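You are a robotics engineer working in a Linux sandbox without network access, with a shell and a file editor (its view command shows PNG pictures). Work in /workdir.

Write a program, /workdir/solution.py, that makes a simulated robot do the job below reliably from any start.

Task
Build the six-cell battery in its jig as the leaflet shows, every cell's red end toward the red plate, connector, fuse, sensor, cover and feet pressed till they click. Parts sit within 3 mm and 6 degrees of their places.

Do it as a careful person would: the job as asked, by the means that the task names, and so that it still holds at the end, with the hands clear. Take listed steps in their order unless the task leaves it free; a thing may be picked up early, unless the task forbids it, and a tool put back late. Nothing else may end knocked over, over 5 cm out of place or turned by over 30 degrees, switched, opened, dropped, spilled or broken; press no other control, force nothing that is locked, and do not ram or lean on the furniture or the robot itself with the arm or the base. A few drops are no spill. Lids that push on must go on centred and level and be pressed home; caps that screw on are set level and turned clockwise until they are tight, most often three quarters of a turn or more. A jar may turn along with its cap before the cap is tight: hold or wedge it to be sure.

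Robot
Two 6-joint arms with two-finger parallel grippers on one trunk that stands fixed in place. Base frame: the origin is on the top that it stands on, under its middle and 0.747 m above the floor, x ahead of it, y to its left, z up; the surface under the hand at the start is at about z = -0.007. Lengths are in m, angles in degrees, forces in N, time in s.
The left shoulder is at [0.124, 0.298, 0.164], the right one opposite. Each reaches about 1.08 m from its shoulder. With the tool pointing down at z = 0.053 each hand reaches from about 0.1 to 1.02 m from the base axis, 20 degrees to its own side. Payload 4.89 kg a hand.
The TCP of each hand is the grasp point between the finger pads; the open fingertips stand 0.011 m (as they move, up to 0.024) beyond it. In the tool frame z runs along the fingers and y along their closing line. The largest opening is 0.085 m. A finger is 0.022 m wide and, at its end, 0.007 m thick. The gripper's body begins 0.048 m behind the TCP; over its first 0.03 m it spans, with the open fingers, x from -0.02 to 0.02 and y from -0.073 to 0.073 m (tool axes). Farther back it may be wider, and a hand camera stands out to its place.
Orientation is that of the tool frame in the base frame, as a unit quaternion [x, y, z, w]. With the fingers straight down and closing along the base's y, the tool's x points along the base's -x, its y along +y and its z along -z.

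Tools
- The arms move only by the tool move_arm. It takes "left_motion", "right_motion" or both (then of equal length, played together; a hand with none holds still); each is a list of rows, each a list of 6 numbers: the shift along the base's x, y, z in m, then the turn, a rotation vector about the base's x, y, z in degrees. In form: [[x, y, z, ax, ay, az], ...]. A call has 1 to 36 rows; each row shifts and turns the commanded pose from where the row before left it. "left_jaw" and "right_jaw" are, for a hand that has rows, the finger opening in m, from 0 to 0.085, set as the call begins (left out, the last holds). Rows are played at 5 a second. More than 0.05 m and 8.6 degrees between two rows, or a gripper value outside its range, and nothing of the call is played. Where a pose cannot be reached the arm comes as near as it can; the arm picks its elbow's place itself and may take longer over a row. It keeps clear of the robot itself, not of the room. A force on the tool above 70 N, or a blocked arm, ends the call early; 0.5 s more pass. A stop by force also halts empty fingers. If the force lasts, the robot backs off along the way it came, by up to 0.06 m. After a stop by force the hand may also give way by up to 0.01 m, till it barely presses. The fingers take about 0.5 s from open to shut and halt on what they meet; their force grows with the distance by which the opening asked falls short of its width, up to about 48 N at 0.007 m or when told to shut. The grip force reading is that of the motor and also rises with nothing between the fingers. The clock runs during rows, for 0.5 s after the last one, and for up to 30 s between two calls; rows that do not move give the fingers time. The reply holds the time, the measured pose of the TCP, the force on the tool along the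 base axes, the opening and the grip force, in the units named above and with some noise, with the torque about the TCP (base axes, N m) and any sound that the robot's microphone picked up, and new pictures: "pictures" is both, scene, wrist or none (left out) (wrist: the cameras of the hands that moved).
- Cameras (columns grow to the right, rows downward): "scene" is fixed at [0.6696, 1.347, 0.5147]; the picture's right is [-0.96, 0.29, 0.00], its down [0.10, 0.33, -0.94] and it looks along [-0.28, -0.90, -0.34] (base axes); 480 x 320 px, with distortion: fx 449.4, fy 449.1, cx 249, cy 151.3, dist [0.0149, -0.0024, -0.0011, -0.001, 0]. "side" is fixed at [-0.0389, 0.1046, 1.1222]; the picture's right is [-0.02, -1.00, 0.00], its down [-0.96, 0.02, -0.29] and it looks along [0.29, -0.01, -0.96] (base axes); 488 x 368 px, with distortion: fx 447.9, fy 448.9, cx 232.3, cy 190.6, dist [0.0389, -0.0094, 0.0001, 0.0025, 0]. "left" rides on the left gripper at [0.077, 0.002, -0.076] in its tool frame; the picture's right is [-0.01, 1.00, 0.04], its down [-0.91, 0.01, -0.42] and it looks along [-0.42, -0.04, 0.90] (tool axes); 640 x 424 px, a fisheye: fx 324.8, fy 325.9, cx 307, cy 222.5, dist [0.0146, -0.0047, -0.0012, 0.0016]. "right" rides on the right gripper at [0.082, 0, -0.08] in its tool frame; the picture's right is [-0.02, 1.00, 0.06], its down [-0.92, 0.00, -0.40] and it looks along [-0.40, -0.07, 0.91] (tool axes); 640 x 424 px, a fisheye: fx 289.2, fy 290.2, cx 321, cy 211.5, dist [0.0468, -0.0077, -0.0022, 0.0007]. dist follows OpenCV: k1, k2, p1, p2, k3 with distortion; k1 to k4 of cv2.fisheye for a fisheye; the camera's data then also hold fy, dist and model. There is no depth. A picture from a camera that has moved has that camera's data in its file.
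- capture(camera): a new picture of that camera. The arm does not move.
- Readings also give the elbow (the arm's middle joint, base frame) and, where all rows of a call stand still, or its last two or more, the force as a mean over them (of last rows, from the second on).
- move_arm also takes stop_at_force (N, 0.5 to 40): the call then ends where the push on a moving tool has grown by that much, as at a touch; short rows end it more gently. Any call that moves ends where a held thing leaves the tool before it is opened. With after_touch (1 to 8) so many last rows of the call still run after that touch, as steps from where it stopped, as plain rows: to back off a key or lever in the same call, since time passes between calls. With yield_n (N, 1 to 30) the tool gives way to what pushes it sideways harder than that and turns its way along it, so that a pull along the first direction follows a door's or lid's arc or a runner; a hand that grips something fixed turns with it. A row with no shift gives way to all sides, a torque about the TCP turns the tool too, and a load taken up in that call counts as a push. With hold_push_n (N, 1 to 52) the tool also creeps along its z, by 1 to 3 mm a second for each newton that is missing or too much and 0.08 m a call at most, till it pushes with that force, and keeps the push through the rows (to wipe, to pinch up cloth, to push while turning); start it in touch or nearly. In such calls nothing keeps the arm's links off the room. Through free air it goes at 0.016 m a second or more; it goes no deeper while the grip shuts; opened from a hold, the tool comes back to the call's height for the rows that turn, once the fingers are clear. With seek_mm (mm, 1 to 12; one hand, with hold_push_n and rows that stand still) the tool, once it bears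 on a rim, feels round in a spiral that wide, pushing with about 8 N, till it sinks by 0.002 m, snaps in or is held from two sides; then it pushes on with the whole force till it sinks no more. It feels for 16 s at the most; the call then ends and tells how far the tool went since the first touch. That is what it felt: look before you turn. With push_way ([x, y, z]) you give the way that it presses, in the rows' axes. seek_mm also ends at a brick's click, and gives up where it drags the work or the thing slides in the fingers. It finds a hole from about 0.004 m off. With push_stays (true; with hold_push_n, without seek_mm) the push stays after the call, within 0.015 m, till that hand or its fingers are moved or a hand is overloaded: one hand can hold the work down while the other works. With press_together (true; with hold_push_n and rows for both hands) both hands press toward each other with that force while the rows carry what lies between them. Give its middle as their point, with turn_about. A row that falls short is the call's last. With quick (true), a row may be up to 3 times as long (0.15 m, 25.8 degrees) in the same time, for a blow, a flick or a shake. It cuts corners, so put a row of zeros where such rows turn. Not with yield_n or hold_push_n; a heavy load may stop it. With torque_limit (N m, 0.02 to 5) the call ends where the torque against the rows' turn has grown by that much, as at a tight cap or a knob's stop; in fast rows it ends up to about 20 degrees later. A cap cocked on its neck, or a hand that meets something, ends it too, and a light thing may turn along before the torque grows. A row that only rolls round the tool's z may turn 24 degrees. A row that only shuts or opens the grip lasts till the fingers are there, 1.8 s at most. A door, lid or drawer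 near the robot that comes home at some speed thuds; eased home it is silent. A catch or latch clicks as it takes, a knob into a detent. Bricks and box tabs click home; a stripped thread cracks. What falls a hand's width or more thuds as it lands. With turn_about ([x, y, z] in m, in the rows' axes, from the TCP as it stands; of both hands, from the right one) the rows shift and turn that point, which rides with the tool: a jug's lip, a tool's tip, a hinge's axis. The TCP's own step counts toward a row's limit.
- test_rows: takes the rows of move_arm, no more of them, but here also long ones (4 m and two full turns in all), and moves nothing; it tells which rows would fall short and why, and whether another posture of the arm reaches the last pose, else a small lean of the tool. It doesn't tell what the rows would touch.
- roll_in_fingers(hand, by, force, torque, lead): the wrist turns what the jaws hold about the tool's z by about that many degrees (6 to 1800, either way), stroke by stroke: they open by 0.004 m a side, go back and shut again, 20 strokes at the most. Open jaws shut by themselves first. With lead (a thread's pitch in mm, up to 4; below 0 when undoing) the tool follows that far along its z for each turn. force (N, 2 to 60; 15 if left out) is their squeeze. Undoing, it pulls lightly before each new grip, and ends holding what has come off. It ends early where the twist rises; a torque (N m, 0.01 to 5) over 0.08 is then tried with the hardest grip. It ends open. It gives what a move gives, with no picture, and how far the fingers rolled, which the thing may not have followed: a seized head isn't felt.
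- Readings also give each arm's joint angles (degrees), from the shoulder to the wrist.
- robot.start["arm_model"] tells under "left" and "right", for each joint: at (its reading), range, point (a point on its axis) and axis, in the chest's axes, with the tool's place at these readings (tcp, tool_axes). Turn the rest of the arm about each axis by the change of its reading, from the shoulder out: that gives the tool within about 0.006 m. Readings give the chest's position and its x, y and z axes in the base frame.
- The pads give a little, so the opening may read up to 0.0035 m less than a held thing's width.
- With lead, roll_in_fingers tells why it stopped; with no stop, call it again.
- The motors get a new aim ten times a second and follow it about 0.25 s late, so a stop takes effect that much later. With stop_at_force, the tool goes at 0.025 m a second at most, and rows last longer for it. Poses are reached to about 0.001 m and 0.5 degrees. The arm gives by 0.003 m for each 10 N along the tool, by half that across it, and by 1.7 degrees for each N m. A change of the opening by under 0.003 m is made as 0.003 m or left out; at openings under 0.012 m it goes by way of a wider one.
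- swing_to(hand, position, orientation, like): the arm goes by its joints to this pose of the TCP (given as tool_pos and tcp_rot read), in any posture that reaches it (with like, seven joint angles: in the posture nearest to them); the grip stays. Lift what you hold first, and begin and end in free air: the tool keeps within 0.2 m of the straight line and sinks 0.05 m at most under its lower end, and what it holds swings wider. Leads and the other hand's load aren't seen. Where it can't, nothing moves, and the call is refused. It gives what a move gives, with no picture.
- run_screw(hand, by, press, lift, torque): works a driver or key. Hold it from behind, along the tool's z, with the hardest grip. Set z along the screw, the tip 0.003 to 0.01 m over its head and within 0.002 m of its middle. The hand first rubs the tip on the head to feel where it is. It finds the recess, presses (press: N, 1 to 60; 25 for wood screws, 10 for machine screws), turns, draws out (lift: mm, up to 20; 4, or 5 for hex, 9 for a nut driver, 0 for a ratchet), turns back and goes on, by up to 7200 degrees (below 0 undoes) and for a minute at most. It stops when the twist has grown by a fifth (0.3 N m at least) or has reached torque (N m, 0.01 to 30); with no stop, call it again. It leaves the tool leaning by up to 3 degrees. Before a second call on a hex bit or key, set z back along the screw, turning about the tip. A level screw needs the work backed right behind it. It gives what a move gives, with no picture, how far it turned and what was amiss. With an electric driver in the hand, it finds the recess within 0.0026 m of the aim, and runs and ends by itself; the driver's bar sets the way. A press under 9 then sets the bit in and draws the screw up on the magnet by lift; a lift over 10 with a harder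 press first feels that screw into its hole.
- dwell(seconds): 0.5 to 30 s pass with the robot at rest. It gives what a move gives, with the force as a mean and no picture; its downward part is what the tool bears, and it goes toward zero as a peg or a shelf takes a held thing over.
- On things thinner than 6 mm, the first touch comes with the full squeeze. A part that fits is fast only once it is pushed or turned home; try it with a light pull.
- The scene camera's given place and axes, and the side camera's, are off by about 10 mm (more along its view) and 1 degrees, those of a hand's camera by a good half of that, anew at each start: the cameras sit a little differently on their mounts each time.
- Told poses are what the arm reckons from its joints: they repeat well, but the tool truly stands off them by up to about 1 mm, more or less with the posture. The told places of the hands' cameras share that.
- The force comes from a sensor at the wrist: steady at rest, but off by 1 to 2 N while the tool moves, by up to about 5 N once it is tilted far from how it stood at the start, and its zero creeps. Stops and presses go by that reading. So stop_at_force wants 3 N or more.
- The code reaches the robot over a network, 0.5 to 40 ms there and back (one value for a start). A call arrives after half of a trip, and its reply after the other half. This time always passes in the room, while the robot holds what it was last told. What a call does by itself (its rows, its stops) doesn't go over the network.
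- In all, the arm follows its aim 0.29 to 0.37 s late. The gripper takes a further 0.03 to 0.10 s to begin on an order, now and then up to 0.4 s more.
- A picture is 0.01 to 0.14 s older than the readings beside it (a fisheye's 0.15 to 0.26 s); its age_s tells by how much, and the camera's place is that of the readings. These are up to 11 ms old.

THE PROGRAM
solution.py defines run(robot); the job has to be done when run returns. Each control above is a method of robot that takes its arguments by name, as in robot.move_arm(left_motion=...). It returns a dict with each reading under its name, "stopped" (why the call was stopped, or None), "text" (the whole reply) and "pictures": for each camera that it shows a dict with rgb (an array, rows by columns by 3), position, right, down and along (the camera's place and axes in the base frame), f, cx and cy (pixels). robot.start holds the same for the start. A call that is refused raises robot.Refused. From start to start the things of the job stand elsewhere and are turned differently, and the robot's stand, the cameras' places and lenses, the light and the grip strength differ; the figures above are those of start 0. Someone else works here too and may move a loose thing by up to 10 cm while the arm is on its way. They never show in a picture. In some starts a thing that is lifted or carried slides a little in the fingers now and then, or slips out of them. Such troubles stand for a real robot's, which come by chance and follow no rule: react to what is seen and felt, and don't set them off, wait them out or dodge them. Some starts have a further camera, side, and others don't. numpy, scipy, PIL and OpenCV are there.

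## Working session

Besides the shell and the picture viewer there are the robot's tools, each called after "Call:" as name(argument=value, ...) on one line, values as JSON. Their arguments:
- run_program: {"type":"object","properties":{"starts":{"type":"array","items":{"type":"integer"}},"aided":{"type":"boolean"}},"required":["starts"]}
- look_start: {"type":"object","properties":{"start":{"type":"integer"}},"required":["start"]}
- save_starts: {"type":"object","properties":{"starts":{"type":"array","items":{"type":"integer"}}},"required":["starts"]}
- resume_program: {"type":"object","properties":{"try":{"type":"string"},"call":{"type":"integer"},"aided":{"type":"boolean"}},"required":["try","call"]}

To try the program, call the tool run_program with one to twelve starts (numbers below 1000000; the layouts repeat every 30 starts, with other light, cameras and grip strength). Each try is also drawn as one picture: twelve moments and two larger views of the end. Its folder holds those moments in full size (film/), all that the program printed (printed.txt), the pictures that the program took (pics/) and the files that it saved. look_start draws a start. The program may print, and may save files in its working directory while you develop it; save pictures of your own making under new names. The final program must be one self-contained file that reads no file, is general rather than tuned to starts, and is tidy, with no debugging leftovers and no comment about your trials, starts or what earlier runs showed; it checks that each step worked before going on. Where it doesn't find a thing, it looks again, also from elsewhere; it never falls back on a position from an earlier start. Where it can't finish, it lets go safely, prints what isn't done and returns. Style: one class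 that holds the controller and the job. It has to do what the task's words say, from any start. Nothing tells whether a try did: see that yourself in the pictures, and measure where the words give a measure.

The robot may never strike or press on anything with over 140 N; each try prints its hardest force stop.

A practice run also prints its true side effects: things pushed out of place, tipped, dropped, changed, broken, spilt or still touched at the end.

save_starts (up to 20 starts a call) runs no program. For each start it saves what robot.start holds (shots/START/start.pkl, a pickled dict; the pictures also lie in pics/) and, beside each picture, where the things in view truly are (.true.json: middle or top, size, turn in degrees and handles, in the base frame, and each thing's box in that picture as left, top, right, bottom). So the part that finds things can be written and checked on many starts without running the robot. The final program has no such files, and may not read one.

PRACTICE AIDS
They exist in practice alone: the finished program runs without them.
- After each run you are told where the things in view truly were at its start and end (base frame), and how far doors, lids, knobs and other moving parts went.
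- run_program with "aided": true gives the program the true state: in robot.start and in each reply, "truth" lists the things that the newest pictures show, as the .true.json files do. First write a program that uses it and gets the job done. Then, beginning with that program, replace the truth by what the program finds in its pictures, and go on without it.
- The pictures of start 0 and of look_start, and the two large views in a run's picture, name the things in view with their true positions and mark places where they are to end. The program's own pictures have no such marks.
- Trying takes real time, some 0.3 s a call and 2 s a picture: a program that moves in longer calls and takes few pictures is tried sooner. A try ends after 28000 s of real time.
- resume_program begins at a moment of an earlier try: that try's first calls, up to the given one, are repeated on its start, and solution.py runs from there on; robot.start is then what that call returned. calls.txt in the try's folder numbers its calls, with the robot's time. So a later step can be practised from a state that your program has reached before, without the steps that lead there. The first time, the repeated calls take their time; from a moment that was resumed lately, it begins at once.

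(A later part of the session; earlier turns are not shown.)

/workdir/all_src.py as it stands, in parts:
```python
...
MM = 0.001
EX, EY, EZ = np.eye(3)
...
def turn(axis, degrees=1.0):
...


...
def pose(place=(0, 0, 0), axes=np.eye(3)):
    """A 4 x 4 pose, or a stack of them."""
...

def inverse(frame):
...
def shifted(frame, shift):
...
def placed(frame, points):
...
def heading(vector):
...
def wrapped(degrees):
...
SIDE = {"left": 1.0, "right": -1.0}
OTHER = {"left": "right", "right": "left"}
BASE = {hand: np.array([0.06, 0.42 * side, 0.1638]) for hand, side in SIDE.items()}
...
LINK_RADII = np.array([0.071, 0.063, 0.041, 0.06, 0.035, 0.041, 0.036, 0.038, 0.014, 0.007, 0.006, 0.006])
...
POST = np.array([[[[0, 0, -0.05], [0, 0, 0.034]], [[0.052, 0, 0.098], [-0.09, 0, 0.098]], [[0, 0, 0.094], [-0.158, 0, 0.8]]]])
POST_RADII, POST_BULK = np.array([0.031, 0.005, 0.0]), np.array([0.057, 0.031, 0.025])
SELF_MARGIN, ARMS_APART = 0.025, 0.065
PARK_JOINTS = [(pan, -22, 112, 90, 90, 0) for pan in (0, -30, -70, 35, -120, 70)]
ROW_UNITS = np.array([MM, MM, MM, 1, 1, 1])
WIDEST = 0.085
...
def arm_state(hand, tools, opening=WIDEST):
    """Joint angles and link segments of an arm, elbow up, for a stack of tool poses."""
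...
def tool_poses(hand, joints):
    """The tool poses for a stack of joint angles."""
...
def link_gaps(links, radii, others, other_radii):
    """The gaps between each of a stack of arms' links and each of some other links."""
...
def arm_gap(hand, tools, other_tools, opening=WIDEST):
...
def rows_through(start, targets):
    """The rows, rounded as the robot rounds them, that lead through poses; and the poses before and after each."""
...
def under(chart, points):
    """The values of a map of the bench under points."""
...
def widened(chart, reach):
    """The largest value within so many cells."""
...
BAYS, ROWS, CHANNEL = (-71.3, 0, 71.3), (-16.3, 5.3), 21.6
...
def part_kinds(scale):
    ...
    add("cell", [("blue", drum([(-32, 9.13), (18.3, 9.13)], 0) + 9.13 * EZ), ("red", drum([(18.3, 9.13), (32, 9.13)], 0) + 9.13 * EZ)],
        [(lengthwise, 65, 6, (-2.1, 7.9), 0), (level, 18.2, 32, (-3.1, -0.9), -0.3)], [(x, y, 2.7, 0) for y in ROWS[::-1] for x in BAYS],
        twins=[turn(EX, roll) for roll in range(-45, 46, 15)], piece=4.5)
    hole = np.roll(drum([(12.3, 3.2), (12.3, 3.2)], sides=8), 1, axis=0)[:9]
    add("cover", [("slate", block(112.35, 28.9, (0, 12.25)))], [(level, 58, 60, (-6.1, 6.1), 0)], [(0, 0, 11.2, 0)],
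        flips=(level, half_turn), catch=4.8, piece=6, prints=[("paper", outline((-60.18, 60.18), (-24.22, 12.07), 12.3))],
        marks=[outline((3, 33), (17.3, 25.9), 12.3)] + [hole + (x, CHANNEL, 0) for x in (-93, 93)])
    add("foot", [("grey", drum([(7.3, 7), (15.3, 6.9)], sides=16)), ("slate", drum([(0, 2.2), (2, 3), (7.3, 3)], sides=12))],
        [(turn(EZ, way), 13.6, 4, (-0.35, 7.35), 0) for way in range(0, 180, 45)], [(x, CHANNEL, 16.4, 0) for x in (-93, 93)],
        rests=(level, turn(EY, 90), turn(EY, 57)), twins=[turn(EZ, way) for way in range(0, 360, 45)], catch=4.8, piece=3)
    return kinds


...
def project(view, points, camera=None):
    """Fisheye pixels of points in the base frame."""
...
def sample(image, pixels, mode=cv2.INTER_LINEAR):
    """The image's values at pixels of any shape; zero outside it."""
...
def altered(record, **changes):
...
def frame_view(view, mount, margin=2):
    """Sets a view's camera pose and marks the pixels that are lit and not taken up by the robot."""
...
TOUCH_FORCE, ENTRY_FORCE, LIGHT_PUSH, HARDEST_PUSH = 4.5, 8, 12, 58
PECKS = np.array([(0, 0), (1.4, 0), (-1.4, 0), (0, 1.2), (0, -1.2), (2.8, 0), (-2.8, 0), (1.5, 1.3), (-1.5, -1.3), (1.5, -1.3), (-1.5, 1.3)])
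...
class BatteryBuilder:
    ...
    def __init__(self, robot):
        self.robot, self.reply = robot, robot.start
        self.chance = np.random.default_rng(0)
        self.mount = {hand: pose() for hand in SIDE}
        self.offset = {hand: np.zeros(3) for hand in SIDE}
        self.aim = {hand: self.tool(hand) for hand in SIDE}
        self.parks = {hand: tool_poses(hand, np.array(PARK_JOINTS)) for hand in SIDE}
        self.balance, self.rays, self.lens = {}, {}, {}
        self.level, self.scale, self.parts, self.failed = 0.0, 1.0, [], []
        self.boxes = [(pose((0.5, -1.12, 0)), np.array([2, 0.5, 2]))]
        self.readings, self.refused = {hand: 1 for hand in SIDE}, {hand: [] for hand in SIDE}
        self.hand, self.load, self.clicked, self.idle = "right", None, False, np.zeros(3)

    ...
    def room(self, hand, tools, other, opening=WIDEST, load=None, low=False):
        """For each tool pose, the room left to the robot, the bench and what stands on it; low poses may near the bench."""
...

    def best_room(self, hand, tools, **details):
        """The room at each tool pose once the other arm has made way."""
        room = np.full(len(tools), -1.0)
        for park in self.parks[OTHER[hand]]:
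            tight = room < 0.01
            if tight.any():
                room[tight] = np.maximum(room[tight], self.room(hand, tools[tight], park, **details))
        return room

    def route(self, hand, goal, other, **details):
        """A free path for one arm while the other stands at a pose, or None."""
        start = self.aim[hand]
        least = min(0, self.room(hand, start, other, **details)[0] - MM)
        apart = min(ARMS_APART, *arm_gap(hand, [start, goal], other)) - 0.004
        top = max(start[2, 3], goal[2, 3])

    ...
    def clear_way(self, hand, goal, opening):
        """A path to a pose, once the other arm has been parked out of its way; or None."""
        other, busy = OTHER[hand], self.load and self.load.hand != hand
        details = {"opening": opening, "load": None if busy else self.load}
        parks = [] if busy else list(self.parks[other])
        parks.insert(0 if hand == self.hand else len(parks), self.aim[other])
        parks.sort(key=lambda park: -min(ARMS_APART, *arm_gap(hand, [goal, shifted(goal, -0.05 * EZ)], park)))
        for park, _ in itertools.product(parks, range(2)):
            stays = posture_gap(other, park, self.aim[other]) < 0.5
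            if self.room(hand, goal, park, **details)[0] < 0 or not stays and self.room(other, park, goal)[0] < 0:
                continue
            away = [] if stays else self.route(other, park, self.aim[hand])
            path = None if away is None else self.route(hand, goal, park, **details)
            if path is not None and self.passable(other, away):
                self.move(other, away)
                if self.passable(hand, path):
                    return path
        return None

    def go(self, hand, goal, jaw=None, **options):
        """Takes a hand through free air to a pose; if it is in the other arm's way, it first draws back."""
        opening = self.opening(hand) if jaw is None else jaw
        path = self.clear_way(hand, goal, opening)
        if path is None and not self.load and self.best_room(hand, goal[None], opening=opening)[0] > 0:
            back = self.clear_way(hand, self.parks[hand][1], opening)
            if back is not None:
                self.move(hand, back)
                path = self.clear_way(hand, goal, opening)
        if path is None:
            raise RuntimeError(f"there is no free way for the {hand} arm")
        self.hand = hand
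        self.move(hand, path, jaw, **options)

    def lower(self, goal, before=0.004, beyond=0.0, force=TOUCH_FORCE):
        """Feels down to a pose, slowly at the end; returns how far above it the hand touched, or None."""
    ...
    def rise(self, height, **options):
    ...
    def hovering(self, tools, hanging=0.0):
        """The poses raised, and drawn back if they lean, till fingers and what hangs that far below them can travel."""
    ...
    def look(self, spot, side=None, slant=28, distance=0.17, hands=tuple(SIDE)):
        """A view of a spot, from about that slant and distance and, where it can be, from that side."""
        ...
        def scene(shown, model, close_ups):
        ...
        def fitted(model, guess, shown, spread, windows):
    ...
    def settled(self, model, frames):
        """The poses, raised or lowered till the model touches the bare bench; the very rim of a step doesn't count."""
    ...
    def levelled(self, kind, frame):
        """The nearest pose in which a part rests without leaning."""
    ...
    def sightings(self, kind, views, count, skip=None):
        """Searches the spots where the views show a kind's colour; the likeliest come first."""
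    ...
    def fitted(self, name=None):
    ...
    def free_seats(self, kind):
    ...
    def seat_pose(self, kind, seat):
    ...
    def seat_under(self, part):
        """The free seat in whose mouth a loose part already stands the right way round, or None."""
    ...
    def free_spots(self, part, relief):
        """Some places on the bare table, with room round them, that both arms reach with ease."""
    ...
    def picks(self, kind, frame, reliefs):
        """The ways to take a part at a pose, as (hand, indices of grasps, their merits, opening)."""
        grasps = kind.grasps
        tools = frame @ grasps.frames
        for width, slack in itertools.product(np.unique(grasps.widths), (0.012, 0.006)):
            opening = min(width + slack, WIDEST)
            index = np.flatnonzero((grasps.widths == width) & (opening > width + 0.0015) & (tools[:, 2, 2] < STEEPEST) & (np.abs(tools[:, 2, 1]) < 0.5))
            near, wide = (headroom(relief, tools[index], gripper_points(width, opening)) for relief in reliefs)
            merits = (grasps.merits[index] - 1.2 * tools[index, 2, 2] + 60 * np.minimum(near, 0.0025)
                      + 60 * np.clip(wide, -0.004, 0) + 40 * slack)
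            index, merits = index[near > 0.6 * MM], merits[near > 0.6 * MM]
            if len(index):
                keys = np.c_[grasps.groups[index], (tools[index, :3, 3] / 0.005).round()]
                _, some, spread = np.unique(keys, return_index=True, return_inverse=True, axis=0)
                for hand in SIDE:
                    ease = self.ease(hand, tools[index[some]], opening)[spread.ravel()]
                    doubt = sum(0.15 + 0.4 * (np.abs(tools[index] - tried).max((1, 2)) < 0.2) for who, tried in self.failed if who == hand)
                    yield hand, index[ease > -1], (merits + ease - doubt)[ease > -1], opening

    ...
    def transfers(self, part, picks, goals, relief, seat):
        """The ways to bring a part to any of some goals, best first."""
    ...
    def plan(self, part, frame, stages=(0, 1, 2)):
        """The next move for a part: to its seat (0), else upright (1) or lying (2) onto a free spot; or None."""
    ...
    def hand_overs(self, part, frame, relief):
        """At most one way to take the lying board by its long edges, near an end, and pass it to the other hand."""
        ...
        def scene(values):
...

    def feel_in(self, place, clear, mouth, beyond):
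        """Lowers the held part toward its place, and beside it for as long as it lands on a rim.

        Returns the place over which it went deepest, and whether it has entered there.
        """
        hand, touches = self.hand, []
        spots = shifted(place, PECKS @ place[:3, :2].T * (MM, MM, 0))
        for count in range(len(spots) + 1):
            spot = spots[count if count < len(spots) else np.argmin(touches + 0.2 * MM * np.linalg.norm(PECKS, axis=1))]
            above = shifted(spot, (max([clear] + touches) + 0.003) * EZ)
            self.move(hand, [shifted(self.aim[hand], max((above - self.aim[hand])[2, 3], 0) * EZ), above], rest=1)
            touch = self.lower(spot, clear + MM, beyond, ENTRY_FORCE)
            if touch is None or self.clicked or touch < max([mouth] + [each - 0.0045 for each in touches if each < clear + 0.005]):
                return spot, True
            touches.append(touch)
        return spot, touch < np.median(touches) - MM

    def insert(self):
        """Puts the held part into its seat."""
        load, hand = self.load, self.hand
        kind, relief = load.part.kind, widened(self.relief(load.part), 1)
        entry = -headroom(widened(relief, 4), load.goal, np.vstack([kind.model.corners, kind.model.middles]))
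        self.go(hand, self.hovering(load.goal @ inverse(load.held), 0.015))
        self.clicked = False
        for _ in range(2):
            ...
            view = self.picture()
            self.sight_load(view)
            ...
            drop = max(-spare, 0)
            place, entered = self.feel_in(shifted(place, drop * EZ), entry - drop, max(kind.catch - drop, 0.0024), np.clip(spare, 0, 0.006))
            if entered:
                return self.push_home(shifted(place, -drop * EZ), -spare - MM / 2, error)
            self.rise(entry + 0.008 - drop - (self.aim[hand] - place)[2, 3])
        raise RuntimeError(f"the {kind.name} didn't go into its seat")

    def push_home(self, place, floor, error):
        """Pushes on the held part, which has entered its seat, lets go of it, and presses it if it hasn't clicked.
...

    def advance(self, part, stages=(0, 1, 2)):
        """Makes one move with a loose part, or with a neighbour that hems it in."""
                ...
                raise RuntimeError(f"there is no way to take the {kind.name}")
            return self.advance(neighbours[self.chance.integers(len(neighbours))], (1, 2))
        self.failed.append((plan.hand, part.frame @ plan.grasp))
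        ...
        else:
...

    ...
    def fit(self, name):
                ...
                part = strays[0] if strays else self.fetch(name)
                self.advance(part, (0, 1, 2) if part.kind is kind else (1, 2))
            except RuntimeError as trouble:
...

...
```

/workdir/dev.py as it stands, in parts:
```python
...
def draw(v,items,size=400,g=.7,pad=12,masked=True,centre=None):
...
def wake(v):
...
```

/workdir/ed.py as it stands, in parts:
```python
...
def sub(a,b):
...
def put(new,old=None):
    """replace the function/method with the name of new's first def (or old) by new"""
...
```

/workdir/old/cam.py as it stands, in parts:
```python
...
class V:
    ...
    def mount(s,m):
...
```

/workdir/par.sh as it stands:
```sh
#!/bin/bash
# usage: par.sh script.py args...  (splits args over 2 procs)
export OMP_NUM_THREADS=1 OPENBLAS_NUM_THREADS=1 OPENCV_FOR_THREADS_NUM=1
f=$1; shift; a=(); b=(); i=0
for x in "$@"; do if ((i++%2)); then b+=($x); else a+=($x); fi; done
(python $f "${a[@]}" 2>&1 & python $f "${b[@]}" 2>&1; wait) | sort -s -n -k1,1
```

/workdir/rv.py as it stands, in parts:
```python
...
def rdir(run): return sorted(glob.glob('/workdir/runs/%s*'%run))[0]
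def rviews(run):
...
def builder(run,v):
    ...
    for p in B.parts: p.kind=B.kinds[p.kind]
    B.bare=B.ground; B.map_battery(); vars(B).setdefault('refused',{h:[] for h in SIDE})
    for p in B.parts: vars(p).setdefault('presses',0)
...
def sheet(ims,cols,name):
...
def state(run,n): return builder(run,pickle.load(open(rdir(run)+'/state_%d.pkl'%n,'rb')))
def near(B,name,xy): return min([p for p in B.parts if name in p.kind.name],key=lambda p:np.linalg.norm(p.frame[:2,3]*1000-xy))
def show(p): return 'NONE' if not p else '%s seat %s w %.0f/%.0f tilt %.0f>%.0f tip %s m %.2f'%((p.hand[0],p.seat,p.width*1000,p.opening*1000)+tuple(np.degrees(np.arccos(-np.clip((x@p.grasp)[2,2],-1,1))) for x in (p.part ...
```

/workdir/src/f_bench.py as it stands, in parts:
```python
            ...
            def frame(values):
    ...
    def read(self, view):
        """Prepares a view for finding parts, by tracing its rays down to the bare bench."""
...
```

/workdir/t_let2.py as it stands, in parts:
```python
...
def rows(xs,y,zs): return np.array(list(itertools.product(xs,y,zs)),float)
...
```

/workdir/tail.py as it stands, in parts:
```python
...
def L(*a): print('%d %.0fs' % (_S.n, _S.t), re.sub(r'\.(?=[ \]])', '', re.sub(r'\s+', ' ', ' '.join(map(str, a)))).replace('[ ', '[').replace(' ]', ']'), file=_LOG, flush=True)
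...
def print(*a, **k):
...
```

View /workdir/v/x.png

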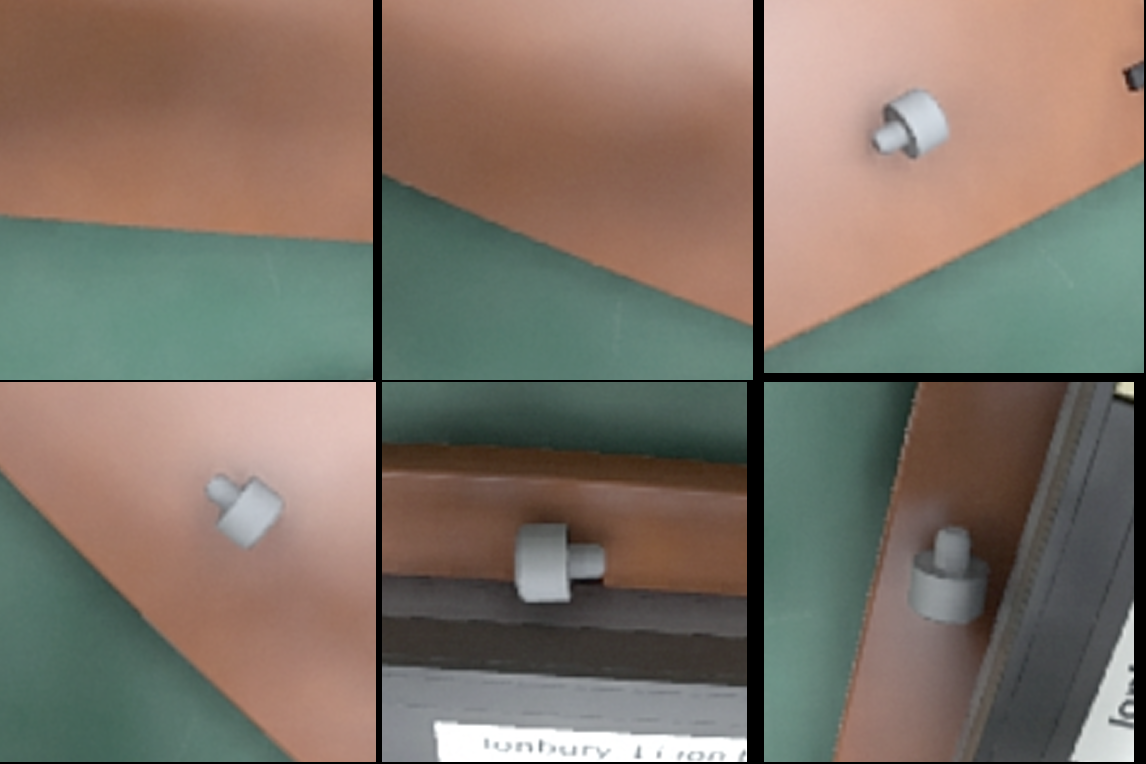

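```bash
cd /workdir && sed -n 1,22p src/c_parts.py; grep -n "def top_view" -A22 src/f_bench.py; cat t_find.py; cat > t1.py <<'E'
from rv import *
run='016_start48'; V=rviews(run); W=[wake(v) for v in V if v.n<=84]; B=builder(run,[v for v in V if v.n==87][0]); k=B.kinds['foot']
B.parts=[p for p in B.parts if p.kind is not k]
print(B.offset, [ (v.n,(v.told[:3,3]*1000).round()) for v in W[-2:]])
for v in W: v.told=shifted(v.told,B.offset[v.hand]); v.tool=shifted(v.tool,B.offset[v.hand]); frame_view(v,B.mount[v.hand])
W=[B.read(v) for v in W]
for p in B.sightings(k,W,10): print((p.frame[:3,3]*1000).round(), round(p.share,2), round(p.evidence,1),p.frame[2,:3])
F=pose((0.338,-0.025,0.012)); ims=[]
for v in W:
    if sample(v.clear,project(v,F[None,:3,3]))[0]>0: ims.append(draw(v,[],150,centre=(k.model,F),pad=25))
sheet(ims,8,'x')
E
python t1.py
```

```text
# ---------------------------------------------------------------- the kit, at its nominal size

JIG_HALF, TRAY_HALF = np.array([139.62, 54.59]), np.array([139.7, 129.7])
JIG_HEIGHT, TRAY_HEIGHT = 0.010, 0.006
JIG_LABEL = (-75.36, 75.36), (-51.54, -38.2)
BAYS, ROWS, CHANNEL = (-71.3, 0, 71.3), (-16.3, 5.3), 21.6
STEPS = (("shell",), ("minus plate", "link plate", "plus plate"), ("board", "connector", "fuse", "sensor"),
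         ("cell",), ("cover",), ("foot",))

# hue, its latitude, and the ranges of saturation and of brightness on a face that looks up
COLOURS = {"blue": (205, 14, 0.35, 1, 0.35, 3), "red": (0, 12, 0.4, 1, 0.35, 3), "orange": (26, 9, 0.35, 1, 0.5, 3),
           "yellow": (54, 12, 0.45, 1, 0.45, 3), "cream": (55, 22, 0.13, 0.34, 0.65, 3), "green": (128, 28, 0.14, 1, 0.2, 0.85),
           "white": (0, 180, 0, 0.15, 0.68, 3), "paper": (0, 180, 0, 0.15, 0.72, 3), "grey": (0, 180, 0, 0.11, 0.4, 0.9),
           "metal": (0, 180, 0, 0.25, 0.25, 1.15), "slate": (0, 180, 0, 0.15, 0.1, 0.62), "black": (0, 180, 0, 0.25, 0, 0.48)}
SIDE_LIGHT = 0.55


def jig_model(scale=1.0):
    """The jig, from the middle of its top face; x runs to the plus end, y to the back."""
    solids = [("orange", block(*JIG_HALF, (-9, 0)))]
15:    def top_view(self, views, feature, height):
16-        """The mean of a per-pixel feature over the bench, with one cell to two millimetres."""
17-        spots = MAP_CORNER + 2 * MM * np.dstack(np.meshgrid(range(MAP_SHAPE[1] // 2), range(MAP_SHAPE[0] // 2)))
18-        spots = np.dstack([spots, np.full(spots.shape[:2], height)])
19-        total, weights = np.zeros((2,) + spots.shape[:2], np.float32)
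20-        for view in views:
21-            x, y = np.maximum((view.camera[:2, 3] - MAP_CORNER - 0.4) / (2 * MM), 0).astype(int)
22-            near = np.s_[y:y + 400, x:x + 400]
23-            pixels = project(view, spots[near])
24-            weight = unit(spots[near] - view.camera[:3, 3])[..., 2] ** 8 * sample(view.clear, pixels)
25-            total[near] += weight * sample(np.float32(feature(view)), pixels)
26-            weights[near] += weight
27-        return total / (weights + 1e-3), spots
28-
29-    @staticmethod
30-    def find_slab(chart, spots, allowed, half, headings):
31-        """The pose of the rectangle that stands out most from its surroundings in a top view."""
32-        reach = np.arange(-int(half[0] * 0.7), int(half[0] * 0.7) + 1)
33-        offsets = 2.0 * np.dstack(np.meshgrid(reach, reach))
34-        found = []
35-        for way in headings:
36-            spans = np.abs(offsets @ turn(EZ, way)[:2, :2])
37-            template = np.float32(2.0 * (spans < half).all(-1) - (spans < half + 18).all(-1))
from dev import *
NAMES={'battery shell':'shell','battery cover':'cover','battery cell':'cell','protection board':'board','battery connector':'connector','thermal fuse':'fuse','heat sensor':'sensor'}
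def short(n): return NAMES.get(n,'foot' if 'foot' in n else n)
ORDER=("cover","shell","cell","plus plate","connector","sensor","fuse","board","minus plate","link plate","foot")
def setup(s):
    vs=data(s)[1]; w=[wake(v) for v in vs if v.tag in('survey','jig')]; sv=[v for v in w if v.tag=='survey']
    B=BatteryBuilder(Record(start=pickle.load(open('/workdir/shots/0/start.pkl','rb'))))
    for h in SIDE: B.learn_camera([v for v in sv if v.hand==h])
    B.calibrate(w,B.spot_jig(sv))
    for v in vs:
        if not hasattr(v,'image'): v.told=shifted(v.told,B.offset[v.hand]); v.tool=shifted(v.tool,B.offset[v.hand]); v.camera=v.told@B.mount[v.hand]
    B.rest=[]
    B.map_bench(w)
    for v in w: B.read(v)
    T={}
    for v in vs:
        for t in v.truth or []: T[(t['name'],)+tuple(np.round(np.array(t['centre'][:2])/.01))]=t
    return B,w,vs,list(T.values())
def match(p,T):
    c=[t for t in T if short(t['name'])==p.kind.name]
    return min([np.linalg.norm(p.frame[:3,3]-t['centre'])*1000 for t in c] or [-1])
def report(B,w,T,s):
    out=[]; ims=[]
    for n in ORDER:
        k=B.kinds[n]; f=[p for p in B.parts if p.kind is k]
        nxt=max([q.share for q in B.rest if q.kind is k and not any(overlap(q,p) for p in B.parts)] or [0])
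        riv=max([(q.evidence/p.evidence,q.kind.name[:4]) for p in f for q in B.rest if q.kind is not k and overlap(p,q) and q.evidence<4*p.evidence] or [(0,'')])
        out.append((n[:4]+' %.2f'%min([p.share for p in f] or [0])+''.join('!%d'%match(p,T) for p in f if match(p,T)>3.5 and n!='foot')+' MISS'*B.missing(n)+('/%.2f'%nxt if nxt else '')+(' (%.2f %s)'%riv if riv[0]>.8 else '')).replace('0.','.'))
        for p in f: ims.append(draw(B.cut_outs(k,p.frame[:3,3],w,p)[0],[(k.model,p.frame)],150,.8,6))
    cv2.imwrite(f'v/f{s}.png',mont(ims,9)); return ' | '.join(out)
if __name__=='__main__':
  for s in (map(int,sys.argv[1:])):
    B,w,vs,T=setup(s); w+=[B.read(wake(v)) for v in vs if v.tag[0]=='tray' and os.environ.get('TRAY')]; t0=time.time(); B.take_stock(w); print(s,'%.0fs'%(time.time()-t0),report(B,w,T,s),flush=True)
{'left': array([0., 0., 0.]), 'right': array([-0., -0., -0.])} [(81, array([324., -66., 195.])), (84, array([409., -89., 182.]))]
[ 429. -159.    3.] 0.49 179.5 [-0. -0.  1.]
[449. 251.  10.] -0.09 -7.7 [ 0.   -0.02  1.  ]
[340. -29.  12.] 0.05 10.6 [-1.  0. -0.]
[ 205. -381.    9.] 0.06 4.2 [-0.68  0.1   0.73]
[ 201. -376.    8.] 0.0 0.4 [-1.  0.  0.]
[ 297. -409.   15.] -0.09 -10.0 [-0.02 -0.01  1.  ]
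[ 240. -479.    7.] 0.12 17.7 [-0.84 -0.    0.54]
[ 293. -462.   16.] 0.01 1.1 [-0.08 -0.01  1.  ]
[ 27. 333.   0.] -0.03 -2.6 [-0.84 -0.01  0.54]
[ 218. -476.    8.] 0.01 0.5 [-0.02  0.01  1.  ]
```

View /workdir/v/x.png

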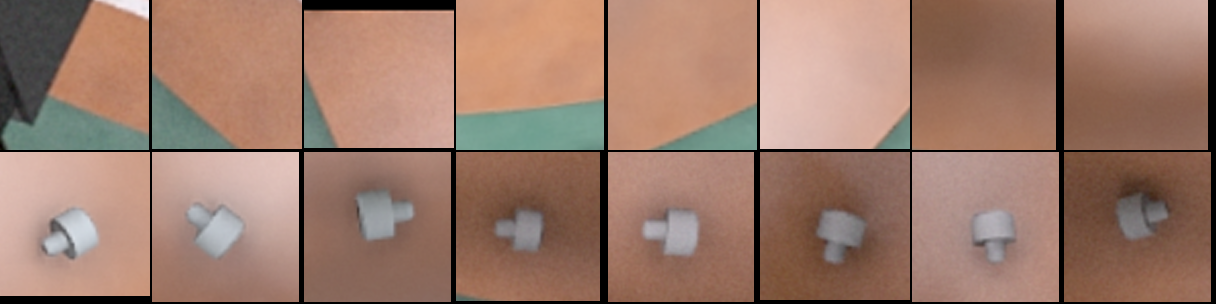

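```bash
cd /workdir
cat > t1.py <<'E'
from rv import *
for d in sorted(glob.glob('runs/016*')):
    run=d[5:]; n=max(int(f.split('_')[-1][:-4]) for f in glob.glob(d+'/state_*')); B=state(run,n)
    for h in SIDE:
        for own,oth,cr in B.refused[h]:
            j,l=arm_state(h,own,.075); o=arm_state(OTHER[h],oth)[1]; out=[]
            for nm,a,b,rb in (('self',5,l[:,:3],LINK_RADII[:3]),('post',3,POST,POST_RADII),('oth',2,o,LINK_RADII)):
                g=link_gaps(l[:,a:],LINK_RADII[a:],b,rb)[0]; i=np.unravel_index(g.argmin(),g.shape); out.append('%s %d-%d %.0f'%(nm,i[0]+a,i[1],g.min()*1000))
            print(run[-2:],h[0],cr,(own[:3,3]*1000).round(),j[0].round(),out)
E
python t1.py; grep -h " test " runs/016*/log.txt | sed 's/.*fall short//' | cut -c1-110 | head -20; ./lg.sh 016_start33 960 1050 -q | cut -c1-200; grep -n "def grasp_set" -A24 src/b_shape.py
```

```text
48 l False [ 178. -354.   70.] [ 65.  40.  89. 151.  71. -52.] ['self 6-2 305', 'post 3-2 108', 'oth 11-0 40']
48 l False [ 176. -370.   77.] [ 66.  44.  73. 123.  70. -65.] ['self 6-2 298', 'post 3-2 96', 'oth 11-0 37']
48 l False [ 176. -360.   45.] [ 64.  43.  92. 162.  64. 128.] ['self 6-2 308', 'post 3-2 108', 'oth 10-0 34']
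48 l False [ 235. -455.   73.] [ 70.  67.  26.  93.  90. 170.] ['self 6-2 295', 'post 3-2 46', 'oth 8-0 42']
48 r False [ 203. -492.   90.] [-48. -38. 153. 104. 108.  40.] ['self 9-1 32', 'post 3-2 91', 'oth 3-3 339']
48 r False [ 175. -362.   46.] [ 16. -22. 156. 111. 117. 144.] ['self 11-0 33', 'post 3-2 265', 'oth 7-3 503']
48 r False [ 176. -360.   45.] [ 18. -20. 156. 111. 118. -34.] ['self 10-0 34', 'post 3-2 263', 'oth 7-1 414']
: row 2, 3, 4, 5, 6, 7, 8, 9, 10 (row 2: the arm would meet the robot's body; short by 0.002 m and 5.0 degrees
: row 2 (row 2: the arm would meet the robot's body; short by 0.02 m and 0.0 degrees; no clear posture reaches
: row 1, 2 (row 1: the arm would meet the robot's body; short by 0.003 m and 0.0 degrees; no clear posture rea
: row 1, 2 (row 1: the arm would meet the robot's body; short by 0.003 m and 3.0 degrees; another posture of t
: row 2 (row 2: the arm would meet the robot's body; short by 0.014 m and 0.0 degrees; no clear posture reache
: row 2 (row 2: the arm would meet the robot's body; short by 0.018 m and 0.0 degrees; no clear posture reache
: row 4 (row 4: the arm would meet the robot's body; short by 0.004 m and 2.0 degrees; no clear posture reache
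960 l _force 8 [306.4 60.3 54.1] F [-0 1 5] open 12.7/28 {'heard': 'snap'}
960 lower None err [0.5 -0.3 0.3]
967 == foot [270.5 -447.3 8.4] wall 1131
982 examined up [0 -0 1] est-true [-0.1 -0 -0.6] yaw 26 tilt 0
982 plan left seat 1 w 13/25 tilt 0>0 tip [0 0 1.5] [265 -107.1 27.6]
985 !! foot: there is no free way for the left arm
988 == foot [270.9 -447 8.4] wall 1156
1005 examined up [-0 0 1] est-true [-0.3 0.3 -0.6] yaw 24 tilt 0
1005 plan right seat 1 w 13/25 tilt 15>15 tip [0 1.5 2] [265 -107.1 27.6]
1008 !! foot: there is no free way for the right arm
1011 == foot [270.7 -446.7 8.4] wall 1198
1023 !! foot: no hand can look there
1026 == foot [270.7 -446.7 8.4] wall 1247
1039 examined up [-0 0 1] est-true [-0.3 0.5 -0.6] yaw 24 tilt 0
1039 plan right seat 1 w 13/25 tilt 15>15 tip [0 1.5 2] [265 -107.1 27.6]
1046 lower None err [0.1 0.7 -0.3]
153:def grasp_set(grips):
154-    """Tool poses in a part's frame, with their widths and merits; a group shares one orientation."""
155-    found = []
156-    leans = [0, 180] + [side * lean for side in (1, -1) for lean in (15, 30, 37, 45, 60, 75, 90, 105, 120, 135, 150)]
157-    for group, ((across, width, length, span, liking), flip, lean) in enumerate(itertools.product(grips, (0, 180), leans)):
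158-        axes = across @ turn(EY, lean) @ turn(EZ, flip) @ DOWN
159-        face = lattice((-length, length), 0, span, 0.7 * MM) @ across.T
160-        sideways, _, depth = (face @ axes).T
161-        wanted = min(min(2 * length, PAD_WIDTH) * np.ptp(span) * 0.75, 130 * MM * MM)
162-        for offset in MM * np.array([0, -2, 2, -4, 4, -6, 6, -8, 8, -10, 10, -13, 13, -20, 20, -30, 30, -45, 45]):
163-            strip = np.abs(sideways - offset) < PAD_WIDTH / 2 - MM
164-            for bite in MM * np.r_[3, 4, 4.6, 5.3, 6:10, 10.5:17:1.5] if strip.any() and abs(offset) < 1.5 * np.abs(sideways).max() else ():
165-                tip = depth[strip].min() + bite
166-                touched = strip & (depth < tip)
167-                share = touched.mean() * 2 * length * np.ptp(span) / wanted
168-                if share > 0.15 and (bite > 0.0045 or lean % 90 == 0):
169-                    merit = (liking + min(share, 1) ** 0.5 - 20 * abs(sideways[touched].mean() - offset)
170-                             - 12 * np.linalg.norm(face[touched, :2].mean(0)))
171-                    found.append((pose(axes @ (offset, 0, tip - tip_reach(width)), axes), width, merit, group))
172-    return Record(**dict(zip(("frames", "widths", "merits", "groups"), map(np.array, zip(*found)))))
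173-
174-
175-def headroom(relief, tools, points):
176-    """For each tool pose, how far the lowest of its points stays above a height map."""
177-    points = placed(tools, points)
```

```bash
cd /workdir && cat > t1.py <<'E'
from rv import *
run='016_start33'; V=rviews(run)
for v in V:
    if 965<v.n<1042: B=builder(run,v); print(v.n,v.hand,{h:arm_state(h,B.aim[h])[0][0].round() for h in SIDE})
B=builder(run,[v for v in V if v.n==982][0]); p=near(B,'foot',(270,-447)); B.failed=[]
pl=B.plan(p,p.frame); print(show(pl)); h=pl.hand; o=OTHER[h]
g=p.frame@pl.grasp; hv=B.hovering(g,0.015)
print(arm_state(h,[g,hv])[0])
for park in B.parks[o]: print(B.room(h,hv,park)*1000, arm_gap(h,[hv],park)*1000, B.room(o,park,hv)*1000,B.route(o,park,B.aim[h]) is not None, B.route(h,hv,park) is not None)
for d in sorted(glob.glob('runs/01[56]*')):
    run=d[5:]; n=min(int(f.split('_')[-1][:-4]) for f in glob.glob(d+'/state_*')); B=state(run,n)
    print(run,[(B.room(h,B.parks[h],B.parks[OTHER[h]][1])*1000).round() for h in SIDE])
E
python t1.py; grep -n "def surroundings" -A8 src/*.py
```

```text
973 right {'left': array([  0., -22., 112.,  90.,  90.,   0.]), 'right': array([ -29.,  -13.,  140.,  101.,   95., -151.])}
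976 right {'left': array([  0., -22., 112.,  90.,  90.,   0.]), 'right': array([   8.,  -20.,  150.,  120.,  118., -106.])}
982 left {'left': array([ 70.,  56.,  54., 127., 100.,  28.]), 'right': array([  0., -22., 112.,  90.,  90.,   0.])}
991 left {'left': array([ 70.,  56.,  54., 127., 100.,  28.]), 'right': array([  0., -22., 112.,  90.,  90.,   0.])}
1002 left {'left': array([ 66.,  59.,  39., 104.,  85., -34.]), 'right': array([-30., -22., 112.,  90.,  90.,   0.])}
1005 left {'left': array([  67.,   72.,   15.,   81.,   84., -133.]), 'right': array([-30., -22., 112.,  90.,  90.,   0.])}
1014 left {'left': array([  67.,   72.,   15.,   81.,   84., -133.]), 'right': array([-30., -22., 112.,  90.,  90.,   0.])}
1017 left {'left': array([ 67.,  64.,  32., 102.,  84., -53.]), 'right': array([-30., -22., 112.,  90.,  90.,   0.])}
1029 left {'left': array([  67.,   72.,   15.,   81.,   84., -133.]), 'right': array([-30., -22., 112.,  90.,  90.,   0.])}
1032 left {'left': array([ 67.,  64.,  34., 105.,  86., -33.]), 'right': array([-30., -22., 112.,  90.,  90.,   0.])}
1039 right {'left': array([-120.,  -22.,  112.,   90.,   90.,   -0.]), 'right': array([-44., -32., 154., 122.,  90., -24.])}
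l seat 1 w 13/25 tilt 0>0 tip [0. 0. 2.] m 2.84
[[ 67.72  67.76  29.35  97.11  90.   112.54]
 [ 67.72  66.72  23.8   90.52  90.   112.54]]
[-36.34] [-7.34] [-36.34] True False
[21.47] [50.47] [26.26] False True
[-70.25] [-41.25] [-59.59] False True
[-63.44] [-34.44] [-63.44] False True
[-87.6] [-58.6] [-75.76] False False
[-40.9] [-11.9] [-40.9] False True
015_start32 [array([184., 145., 203., 239., 239.,  26.]), array([ 184.,  130.,   -2.,  116., -137.,   26.])]
015_start33 [array([184., 145., 203., 239., 239.,  26.]), array([148., 141.,  95., 190., -54.,  26.])]
015_start34 [array([184., 145., 203., 239., 239.,  26.]), array([184., 145., 203., 239., 127.,  26.])]
015_start35 [array([184., 145., 203., 239., 239.,  26.]), array([ 184.,  130.,   -2.,  122., -133.,   26.])]
015_start36 [array([184., 145., 203., 239., 239.,  26.]), array([ 184.,  125.,   -7.,  103., -147.,   26.])]
src/c_parts.py:47:def surroundings(jig):
src/c_parts.py-48-    """Boxes, as (pose, half sizes), that hold the wall behind the bench and the conveyor on its right."""
src/c_parts.py-49-    return [(jig @ pose((0, 0.94, 0)), np.array([2, 0.5, 2])), (jig @ pose((1.29, 0.2, 0)), np.array([0.5, 0.55, 2]))]
src/c_parts.py-50-
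src/c_parts.py-51-
src/c_parts.py-52-def shell_solids():
src/c_parts.py-53-    walls = [block(112.4, 28.95, (0, 2)), block(110, (15.13, 17.18), (1, 10.9))]
src/c_parts.py-54-    for side in (1, -1):
src/c_parts.py-55-        post = np.vstack([block((102.9, 109.1), (17.5, 25.7), (1, 16.4)), block((104.7, 107.3), (19.3, 23.9), (16.4, 19))])Traceback (most recent call last):
  File "/workdir/t1.py", line 11, in <module>
    run=d[5:]; n=min(int(f.split('_')[-1][:-4]) for f in glob.glob(d+'/state_*')); B=state(run,n)
                 ~~~^^^^^^^^^^^^^^^^^^^^^^^^^^^^^^^^^^^^^^^^^^^^^^^^^^^^^^^^^^^^^
ValueError: min() iterable argument is empty
```

```bash
cd /workdir && cat > t_route.py <<'E'
"""random awkward places: looks + plan chains with routes (no robot)"""
from rv import *
seed=int(sys.argv[1]); rng=np.random.default_rng(seed); run=('015_start51','015_start44','016_start32','015_start34','016_start36','016_start33')[seed%6]
fs=sorted(int(f.split('_')[-1][:-4]) for f in glob.glob(rdir(run)+'/state_*')); B=next(b for b in (state(run,k) for k in fs) if b.fitted('shell'))
B.parks={h:tool_poses(h,np.array(PARK_JOINTS)) for h in SIDE}; B.refused={h:[] for h in SIDE}; B.failed=[]
op={h:WIDEST for h in SIDE}; rows=[0]
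def move(hand,targets=(),jaw=None,**k):
    if len(targets): r,p=rows_through(B.aim[hand],targets); B.aim[hand]=p[-1]; rows[0]+=len(r)
    if jaw is not None: op[hand]=jaw
B.move=move; B.passable=lambda *a:True; B.opening=op.get; B.picture=lambda goal,hand,jaw:B.go(hand,goal,jaw)
shell=B.fitted('shell'); bad=0; t0=time.time(); N=int(os.environ.get('K',28)); names=os.environ.get('N','cell,link plate,board,connector,fuse,sensor,foot').split(','); L=[]
for it in range(N):
    k=B.kinds[names[it%len(names)]]
    while True:
        w=rng.integers(4); r=rng.uniform(.1,.24) if w<2 else rng.uniform(.075,.17) if w==2 else rng.uniform(.2,.5); a=rng.uniform(-90,90)
        c=(BASE[('left','right')[w]]*[1,1,0] if w<2 else 0)+turn(EZ,a)@EX*r; ri=rng.integers(len(k.rests)); fl=k.flips[rng.integers(len(k.flips))] if os.environ.get('F') else np.eye(3)
        F=B.settled(k.model,pose(c,turn(EZ,rng.uniform(0,360))@k.rests[ri]@fl)); P=placed(F,k.model.corners)
        if np.ptp(under(B.ground,placed(F,1.2*k.model.points)))<.001 and min(np.linalg.norm(P[:,:2]-BASE[h][:2],axis=1).min() for h in SIDE)>.085 and np.linalg.norm(P[:,:2],axis=1).min()>.06 and F[2,3]<B.level+.025: break
    p=Record(kind=k,frame=F,seat=None,presses=0); B.parts=shell+[p]; out=[]; why=''; B.load=None
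    for step in range(6):
        try:
            s=rng.uniform(0,360); why='look'
            for way,sl in ((0,38),(90,20),(180,38)) if not os.environ.get('NOLOOK') else (): B.look(p.frame[:3,3],s+way,sl,.15)
            why='plan'; m=B.plan(p,p.frame); out.append(show(m))
            if not m: break
            why='hover'; hv=B.hovering(p.frame@m.grasp,.015); B.go(m.hand,hv,m.opening); op[m.hand]=m.width
            if not m.taker and m.width: why='carry'; B.load=altered(m,held=inverse(m.grasp)); B.go(m.hand,B.hovering(m.goal@m.grasp,.015)); B.load=None
        except RuntimeError: break
        why='long'
        if m.seat is not None: why=''; break
        p.frame=m.goal
    L.append(len(out))
    if why: bad+=1; print(seed,why,k.name,'LRPF'[w],'r%.0f a%.0f'%(r*1000,a),'yaw %.0f'%(wrapped(heading(F[:3,0])-a)%180),'up',F[2,:3].round().astype(int),len(out),out[-1:] if why!='plan' else '',flush=True)
print(99,seed,'scale %.2f'%B.scale,bad,'/',N,np.bincount(L),'rows',rows[0],'%.0fs'%(time.time()-t0))
E
K=21 timeout 560 ./par.sh t_route.py 0 2
```

```text
0 plan link plate L r106 a42 yaw 179 up [0 1 0] 1 
2 hover connector P r108 a2 yaw 97 up [-1  0  0] 1 ['l seat None w 8/20 tilt 45>45 tip [-2.  0. -1.] m 2.38']
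2 hover connector F r234 a-86 yaw 26 up [0 1 0] 1 ['l seat None w 27/39 tilt 30>60 tip [-0.  3.  2.] m 1.37']
2 hover connector R r227 a83 yaw 172 up [0 0 1] 1 ['l seat 0 w 8/20 tilt 0>0 tip [0. 0. 3.] m 2.99']
99 0 scale 0.95 1 / 21 [ 0 12  6  3] rows 3561 75s
99 2 scale 0.96 3 / 21 [ 0 10  5  6] rows 3524 81s
```

```bash
cd /workdir && ls runs/016_start32/film | head -20; python -c "
import cv2,glob
from rv import sheet
sheet([cv2.imread(f) for s in (0,2,5,9) for f in glob.glob('shots/%d/pics/*scene.png'%s)],2,'x')"
```

```text
00_0s.png
01_37s.png
02_65s.png
03_132s.png
04_200s.png
05_257s.png
06_366s.png
07_454s.png
08_625s.png
09_865s.png
10_965s.png
11_1040s.png
```

View /workdir/v/x.png

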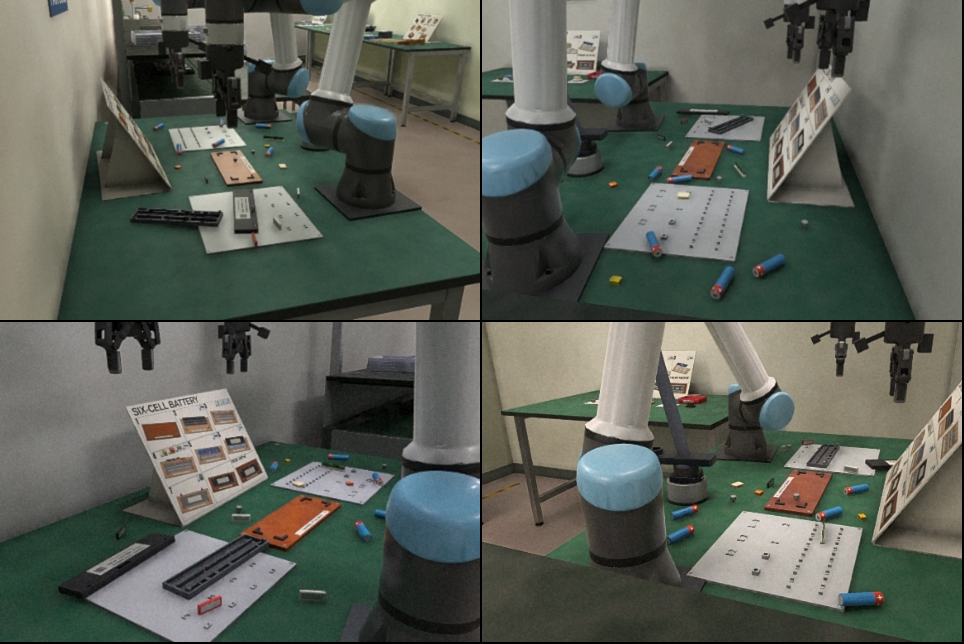

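```bash
cd /workdir && cat > t2.py <<'E'
from ed import *
sub("PARK_JOINTS = [(pan, -22, 112, 90, 90, 0) for pan in (0, -30, -70, 35, -120, 70)]","PARK_JOINTS = [(pan, -24, 78, 54, 90, 0) for pan in (0, -30, -65, 35, -100, 70)]")
put('''
    def best_room(self, hand, tools, **details):
        """The room at each tool pose once the other arm has made way."""
        room = np.full(len(tools), -1.0)
        for park in self.parks(OTHER[hand]):
            tight = room < 0.01
            if tight.any():
                room[tight] = np.maximum(room[tight], self.room(hand, tools[tight], park, **details))
        return room

    def parks(self, hand):
        """The raised poses in which an arm can wait."""
        parks = tool_poses(hand, PARK_JOINTS)
        return parks[self.room(hand, parks, tool_poses(OTHER[hand], PARK_JOINTS)[1]) > 0.01]
''')
sub("        self.parks = {hand: tool_poses(hand, np.array(PARK_JOINTS)) for hand in SIDE}\n","")
sub("list(self.parks[other])","list(self.parks(other))")
sub("self.parks[hand][1], opening","self.parks(hand)[0], opening")
sub("            if self.room(hand, goal, park, **details)[0] < 0 or not stays and self.room(other, park, goal)[0] < 0:","            if self.room(hand, goal, park, **details)[0] < 0:")
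sub("""                    doubt = sum(0.15 + 0.4 * (np.abs(tools[index] - tried).max((1, 2)) < 0.2) for who, tried in self.failed if who == hand)
                    yield hand, index[ease > -1], (merits + ease - doubt)[ease > -1], opening""",
"""                    tried = [np.abs((tools[index] - tool) * (1, 1, 1, 10)).max((1, 2)) < 0.2 for who, tool in self.failed if who == hand]
                    able = (ease > -1) & (sum(tried) < 2)
                    yield hand, index[able], (merits + ease - 0.15 * len(tried) - 0.4 * sum(tried))[able], opening""")
put('''
    def feel_in(self, place, clear, mouth, beyond):
        """Lowers the held part toward its place, and beside it for as long as it lands on a rim.

        Returns the place over which it has entered, or None.
        """
        hand, touches = self.hand, []
        spots = shifted(place, PECKS @ place[:3, :2].T * (MM, MM, 0))
        for count in range(len(spots) + 1):
            rim = max([0] + [each for each in touches if each < clear + 0.005])
            inside = max(mouth, min(mouth + 0.0015, rim - 0.0007), rim - 0.0045)
            last = count == len(spots) or min(touches, default=inside) < inside
            spot = spots[np.argmin(touches + 0.3 * MM * np.linalg.norm(PECKS[:count], axis=1)) if last else count]
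            above = shifted(spot, (max([clear] + touches) + 0.003) * EZ)
            self.move(hand, [shifted(self.aim[hand], max((above - self.aim[hand])[2, 3], 0) * EZ), above], rest=1)
            touch = self.lower(spot, clear + MM, beyond, ENTRY_FORCE)
            if touch is None or self.clicked or touch < inside + 0.0007 * last:
                return spot
            if last or count > 3 and min(touches) > clear + 0.005:
                return None
            touches.append(touch)
''')
sub("""            place, entered = self.feel_in(shifted(place, drop * EZ), entry - drop, max(kind.catch - drop, 0.0024), np.clip(spare, 0, 0.006))
            if entered:
                return self.push_home(shifted(place, -drop * EZ), -spare - MM / 2, error)
            self.rise(entry + 0.008 - drop - (self.aim[hand] - place)[2, 3])""",
"""            entered = self.feel_in(shifted(place, drop * EZ), entry - drop, max(kind.catch - drop, 0.0024), np.clip(spare, 0, 0.006))
            if entered is not None:
                return self.push_home(shifted(entered, -drop * EZ), -spare - MM / 2, error)
            gap = entry + 0.008 - (self.aim[hand] - place)[2, 3]
            self.rise(max(gap, 0.004))
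            if gap < 0.003:
                break""")
sub("[(turn(EZ, way), 13.6, 4, (-0.35, 7.35), 0) for way in range(0, 180, 45)], [(x, CHANNEL, 16.4, 0) for x in (-93, 93)],",
    "[(turn(EZ, way), 13.6, 4, (-0.35, 7.35), 0) for way in range(0, 180, 45)] + [(lying, 15.3, 2.5, (-2.5, 2.5), -0.8)],\n        [(x, CHANNEL, 16.4, 0) for x in (-93, 93)],")
put('''
    def plan(self, part, frame, stages=(0, 1, 2, 3)):
        """The next move for a part, or None: to its seat (0), else onto a free spot, upright (1), lying (2) or just as it is (3)."""
        kind, relief = part.kind, self.relief(part)
        reliefs = widened(relief, 2), widened(relief, 5)
        picks = list(self.picks(kind, frame, reliefs))
        for stage in stages:
            if stage == 0 and kind.name == "board" and frame[2, 2] < 0.5:
                options = self.hand_overs(part, frame, relief)
            elif stage == 0:
                seat = self.seat_under(altered(part, frame=frame)) or self.free_seats(kind)[0]
                options = self.transfers(part, picks, [self.seat_pose(kind, seat)], widened(relief, 1), seat)
            else:
                rest = kind.rests[min(stage, len(kind.rests)) - 1] if stage < 3 else self.levelled(kind, frame)[:3, :3]
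                goals = [pose(spot, turn(EZ, way) @ rest) for spot in self.free_spots(part, relief) for way in range(0, 360, 30)]
                options = self.transfers(part, picks, self.settled(kind.model, np.array(goals)), reliefs[1], None)
            for option in options[:60:6]:
                if stage != 2 or self.plan(part, option.goal, (1, 0)):
                    return option
        return None
''')
sub("def advance(self, part, stages=(0, 1, 2)):","def advance(self, part, stages):")
sub("len(neighbours))], (1, 2))","len(neighbours))], (1, 2, 3))")
sub("(0, 1, 2) if part.kind is kind else (1, 2))","range(part.kind is not kind, 4))")
E
python t2.py; sed -i 's/^B.parks=.*B.refused/vars(B).pop("parks",0); B.refused/' t_route.py; sed -i "s/    B.bare=B.ground; B.map_battery();/    vars(B).pop('parks',0); vars(B).setdefault('dismissed',[]); B.bare=B.ground; B.map_battery();/" rv.py;  K=35 F=1 timeout 570 ./par.sh t_route.py 1 2
```

```text
1 plan cell R r233 a-64 yaw 46 up [0 0 1] 1 
1 plan link plate R r176 a-55 yaw 142 up [0 1 0] 1 
2 plan sensor R r102 a-37 yaw 154 up [0 1 0] 1 
99 2 scale 0.96 1 / 35 [ 0 17  8 10] rows 5896 142s
99 1 scale 1.08 2 / 35 [ 0 17  9  7  2] rows 6008 155s
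```

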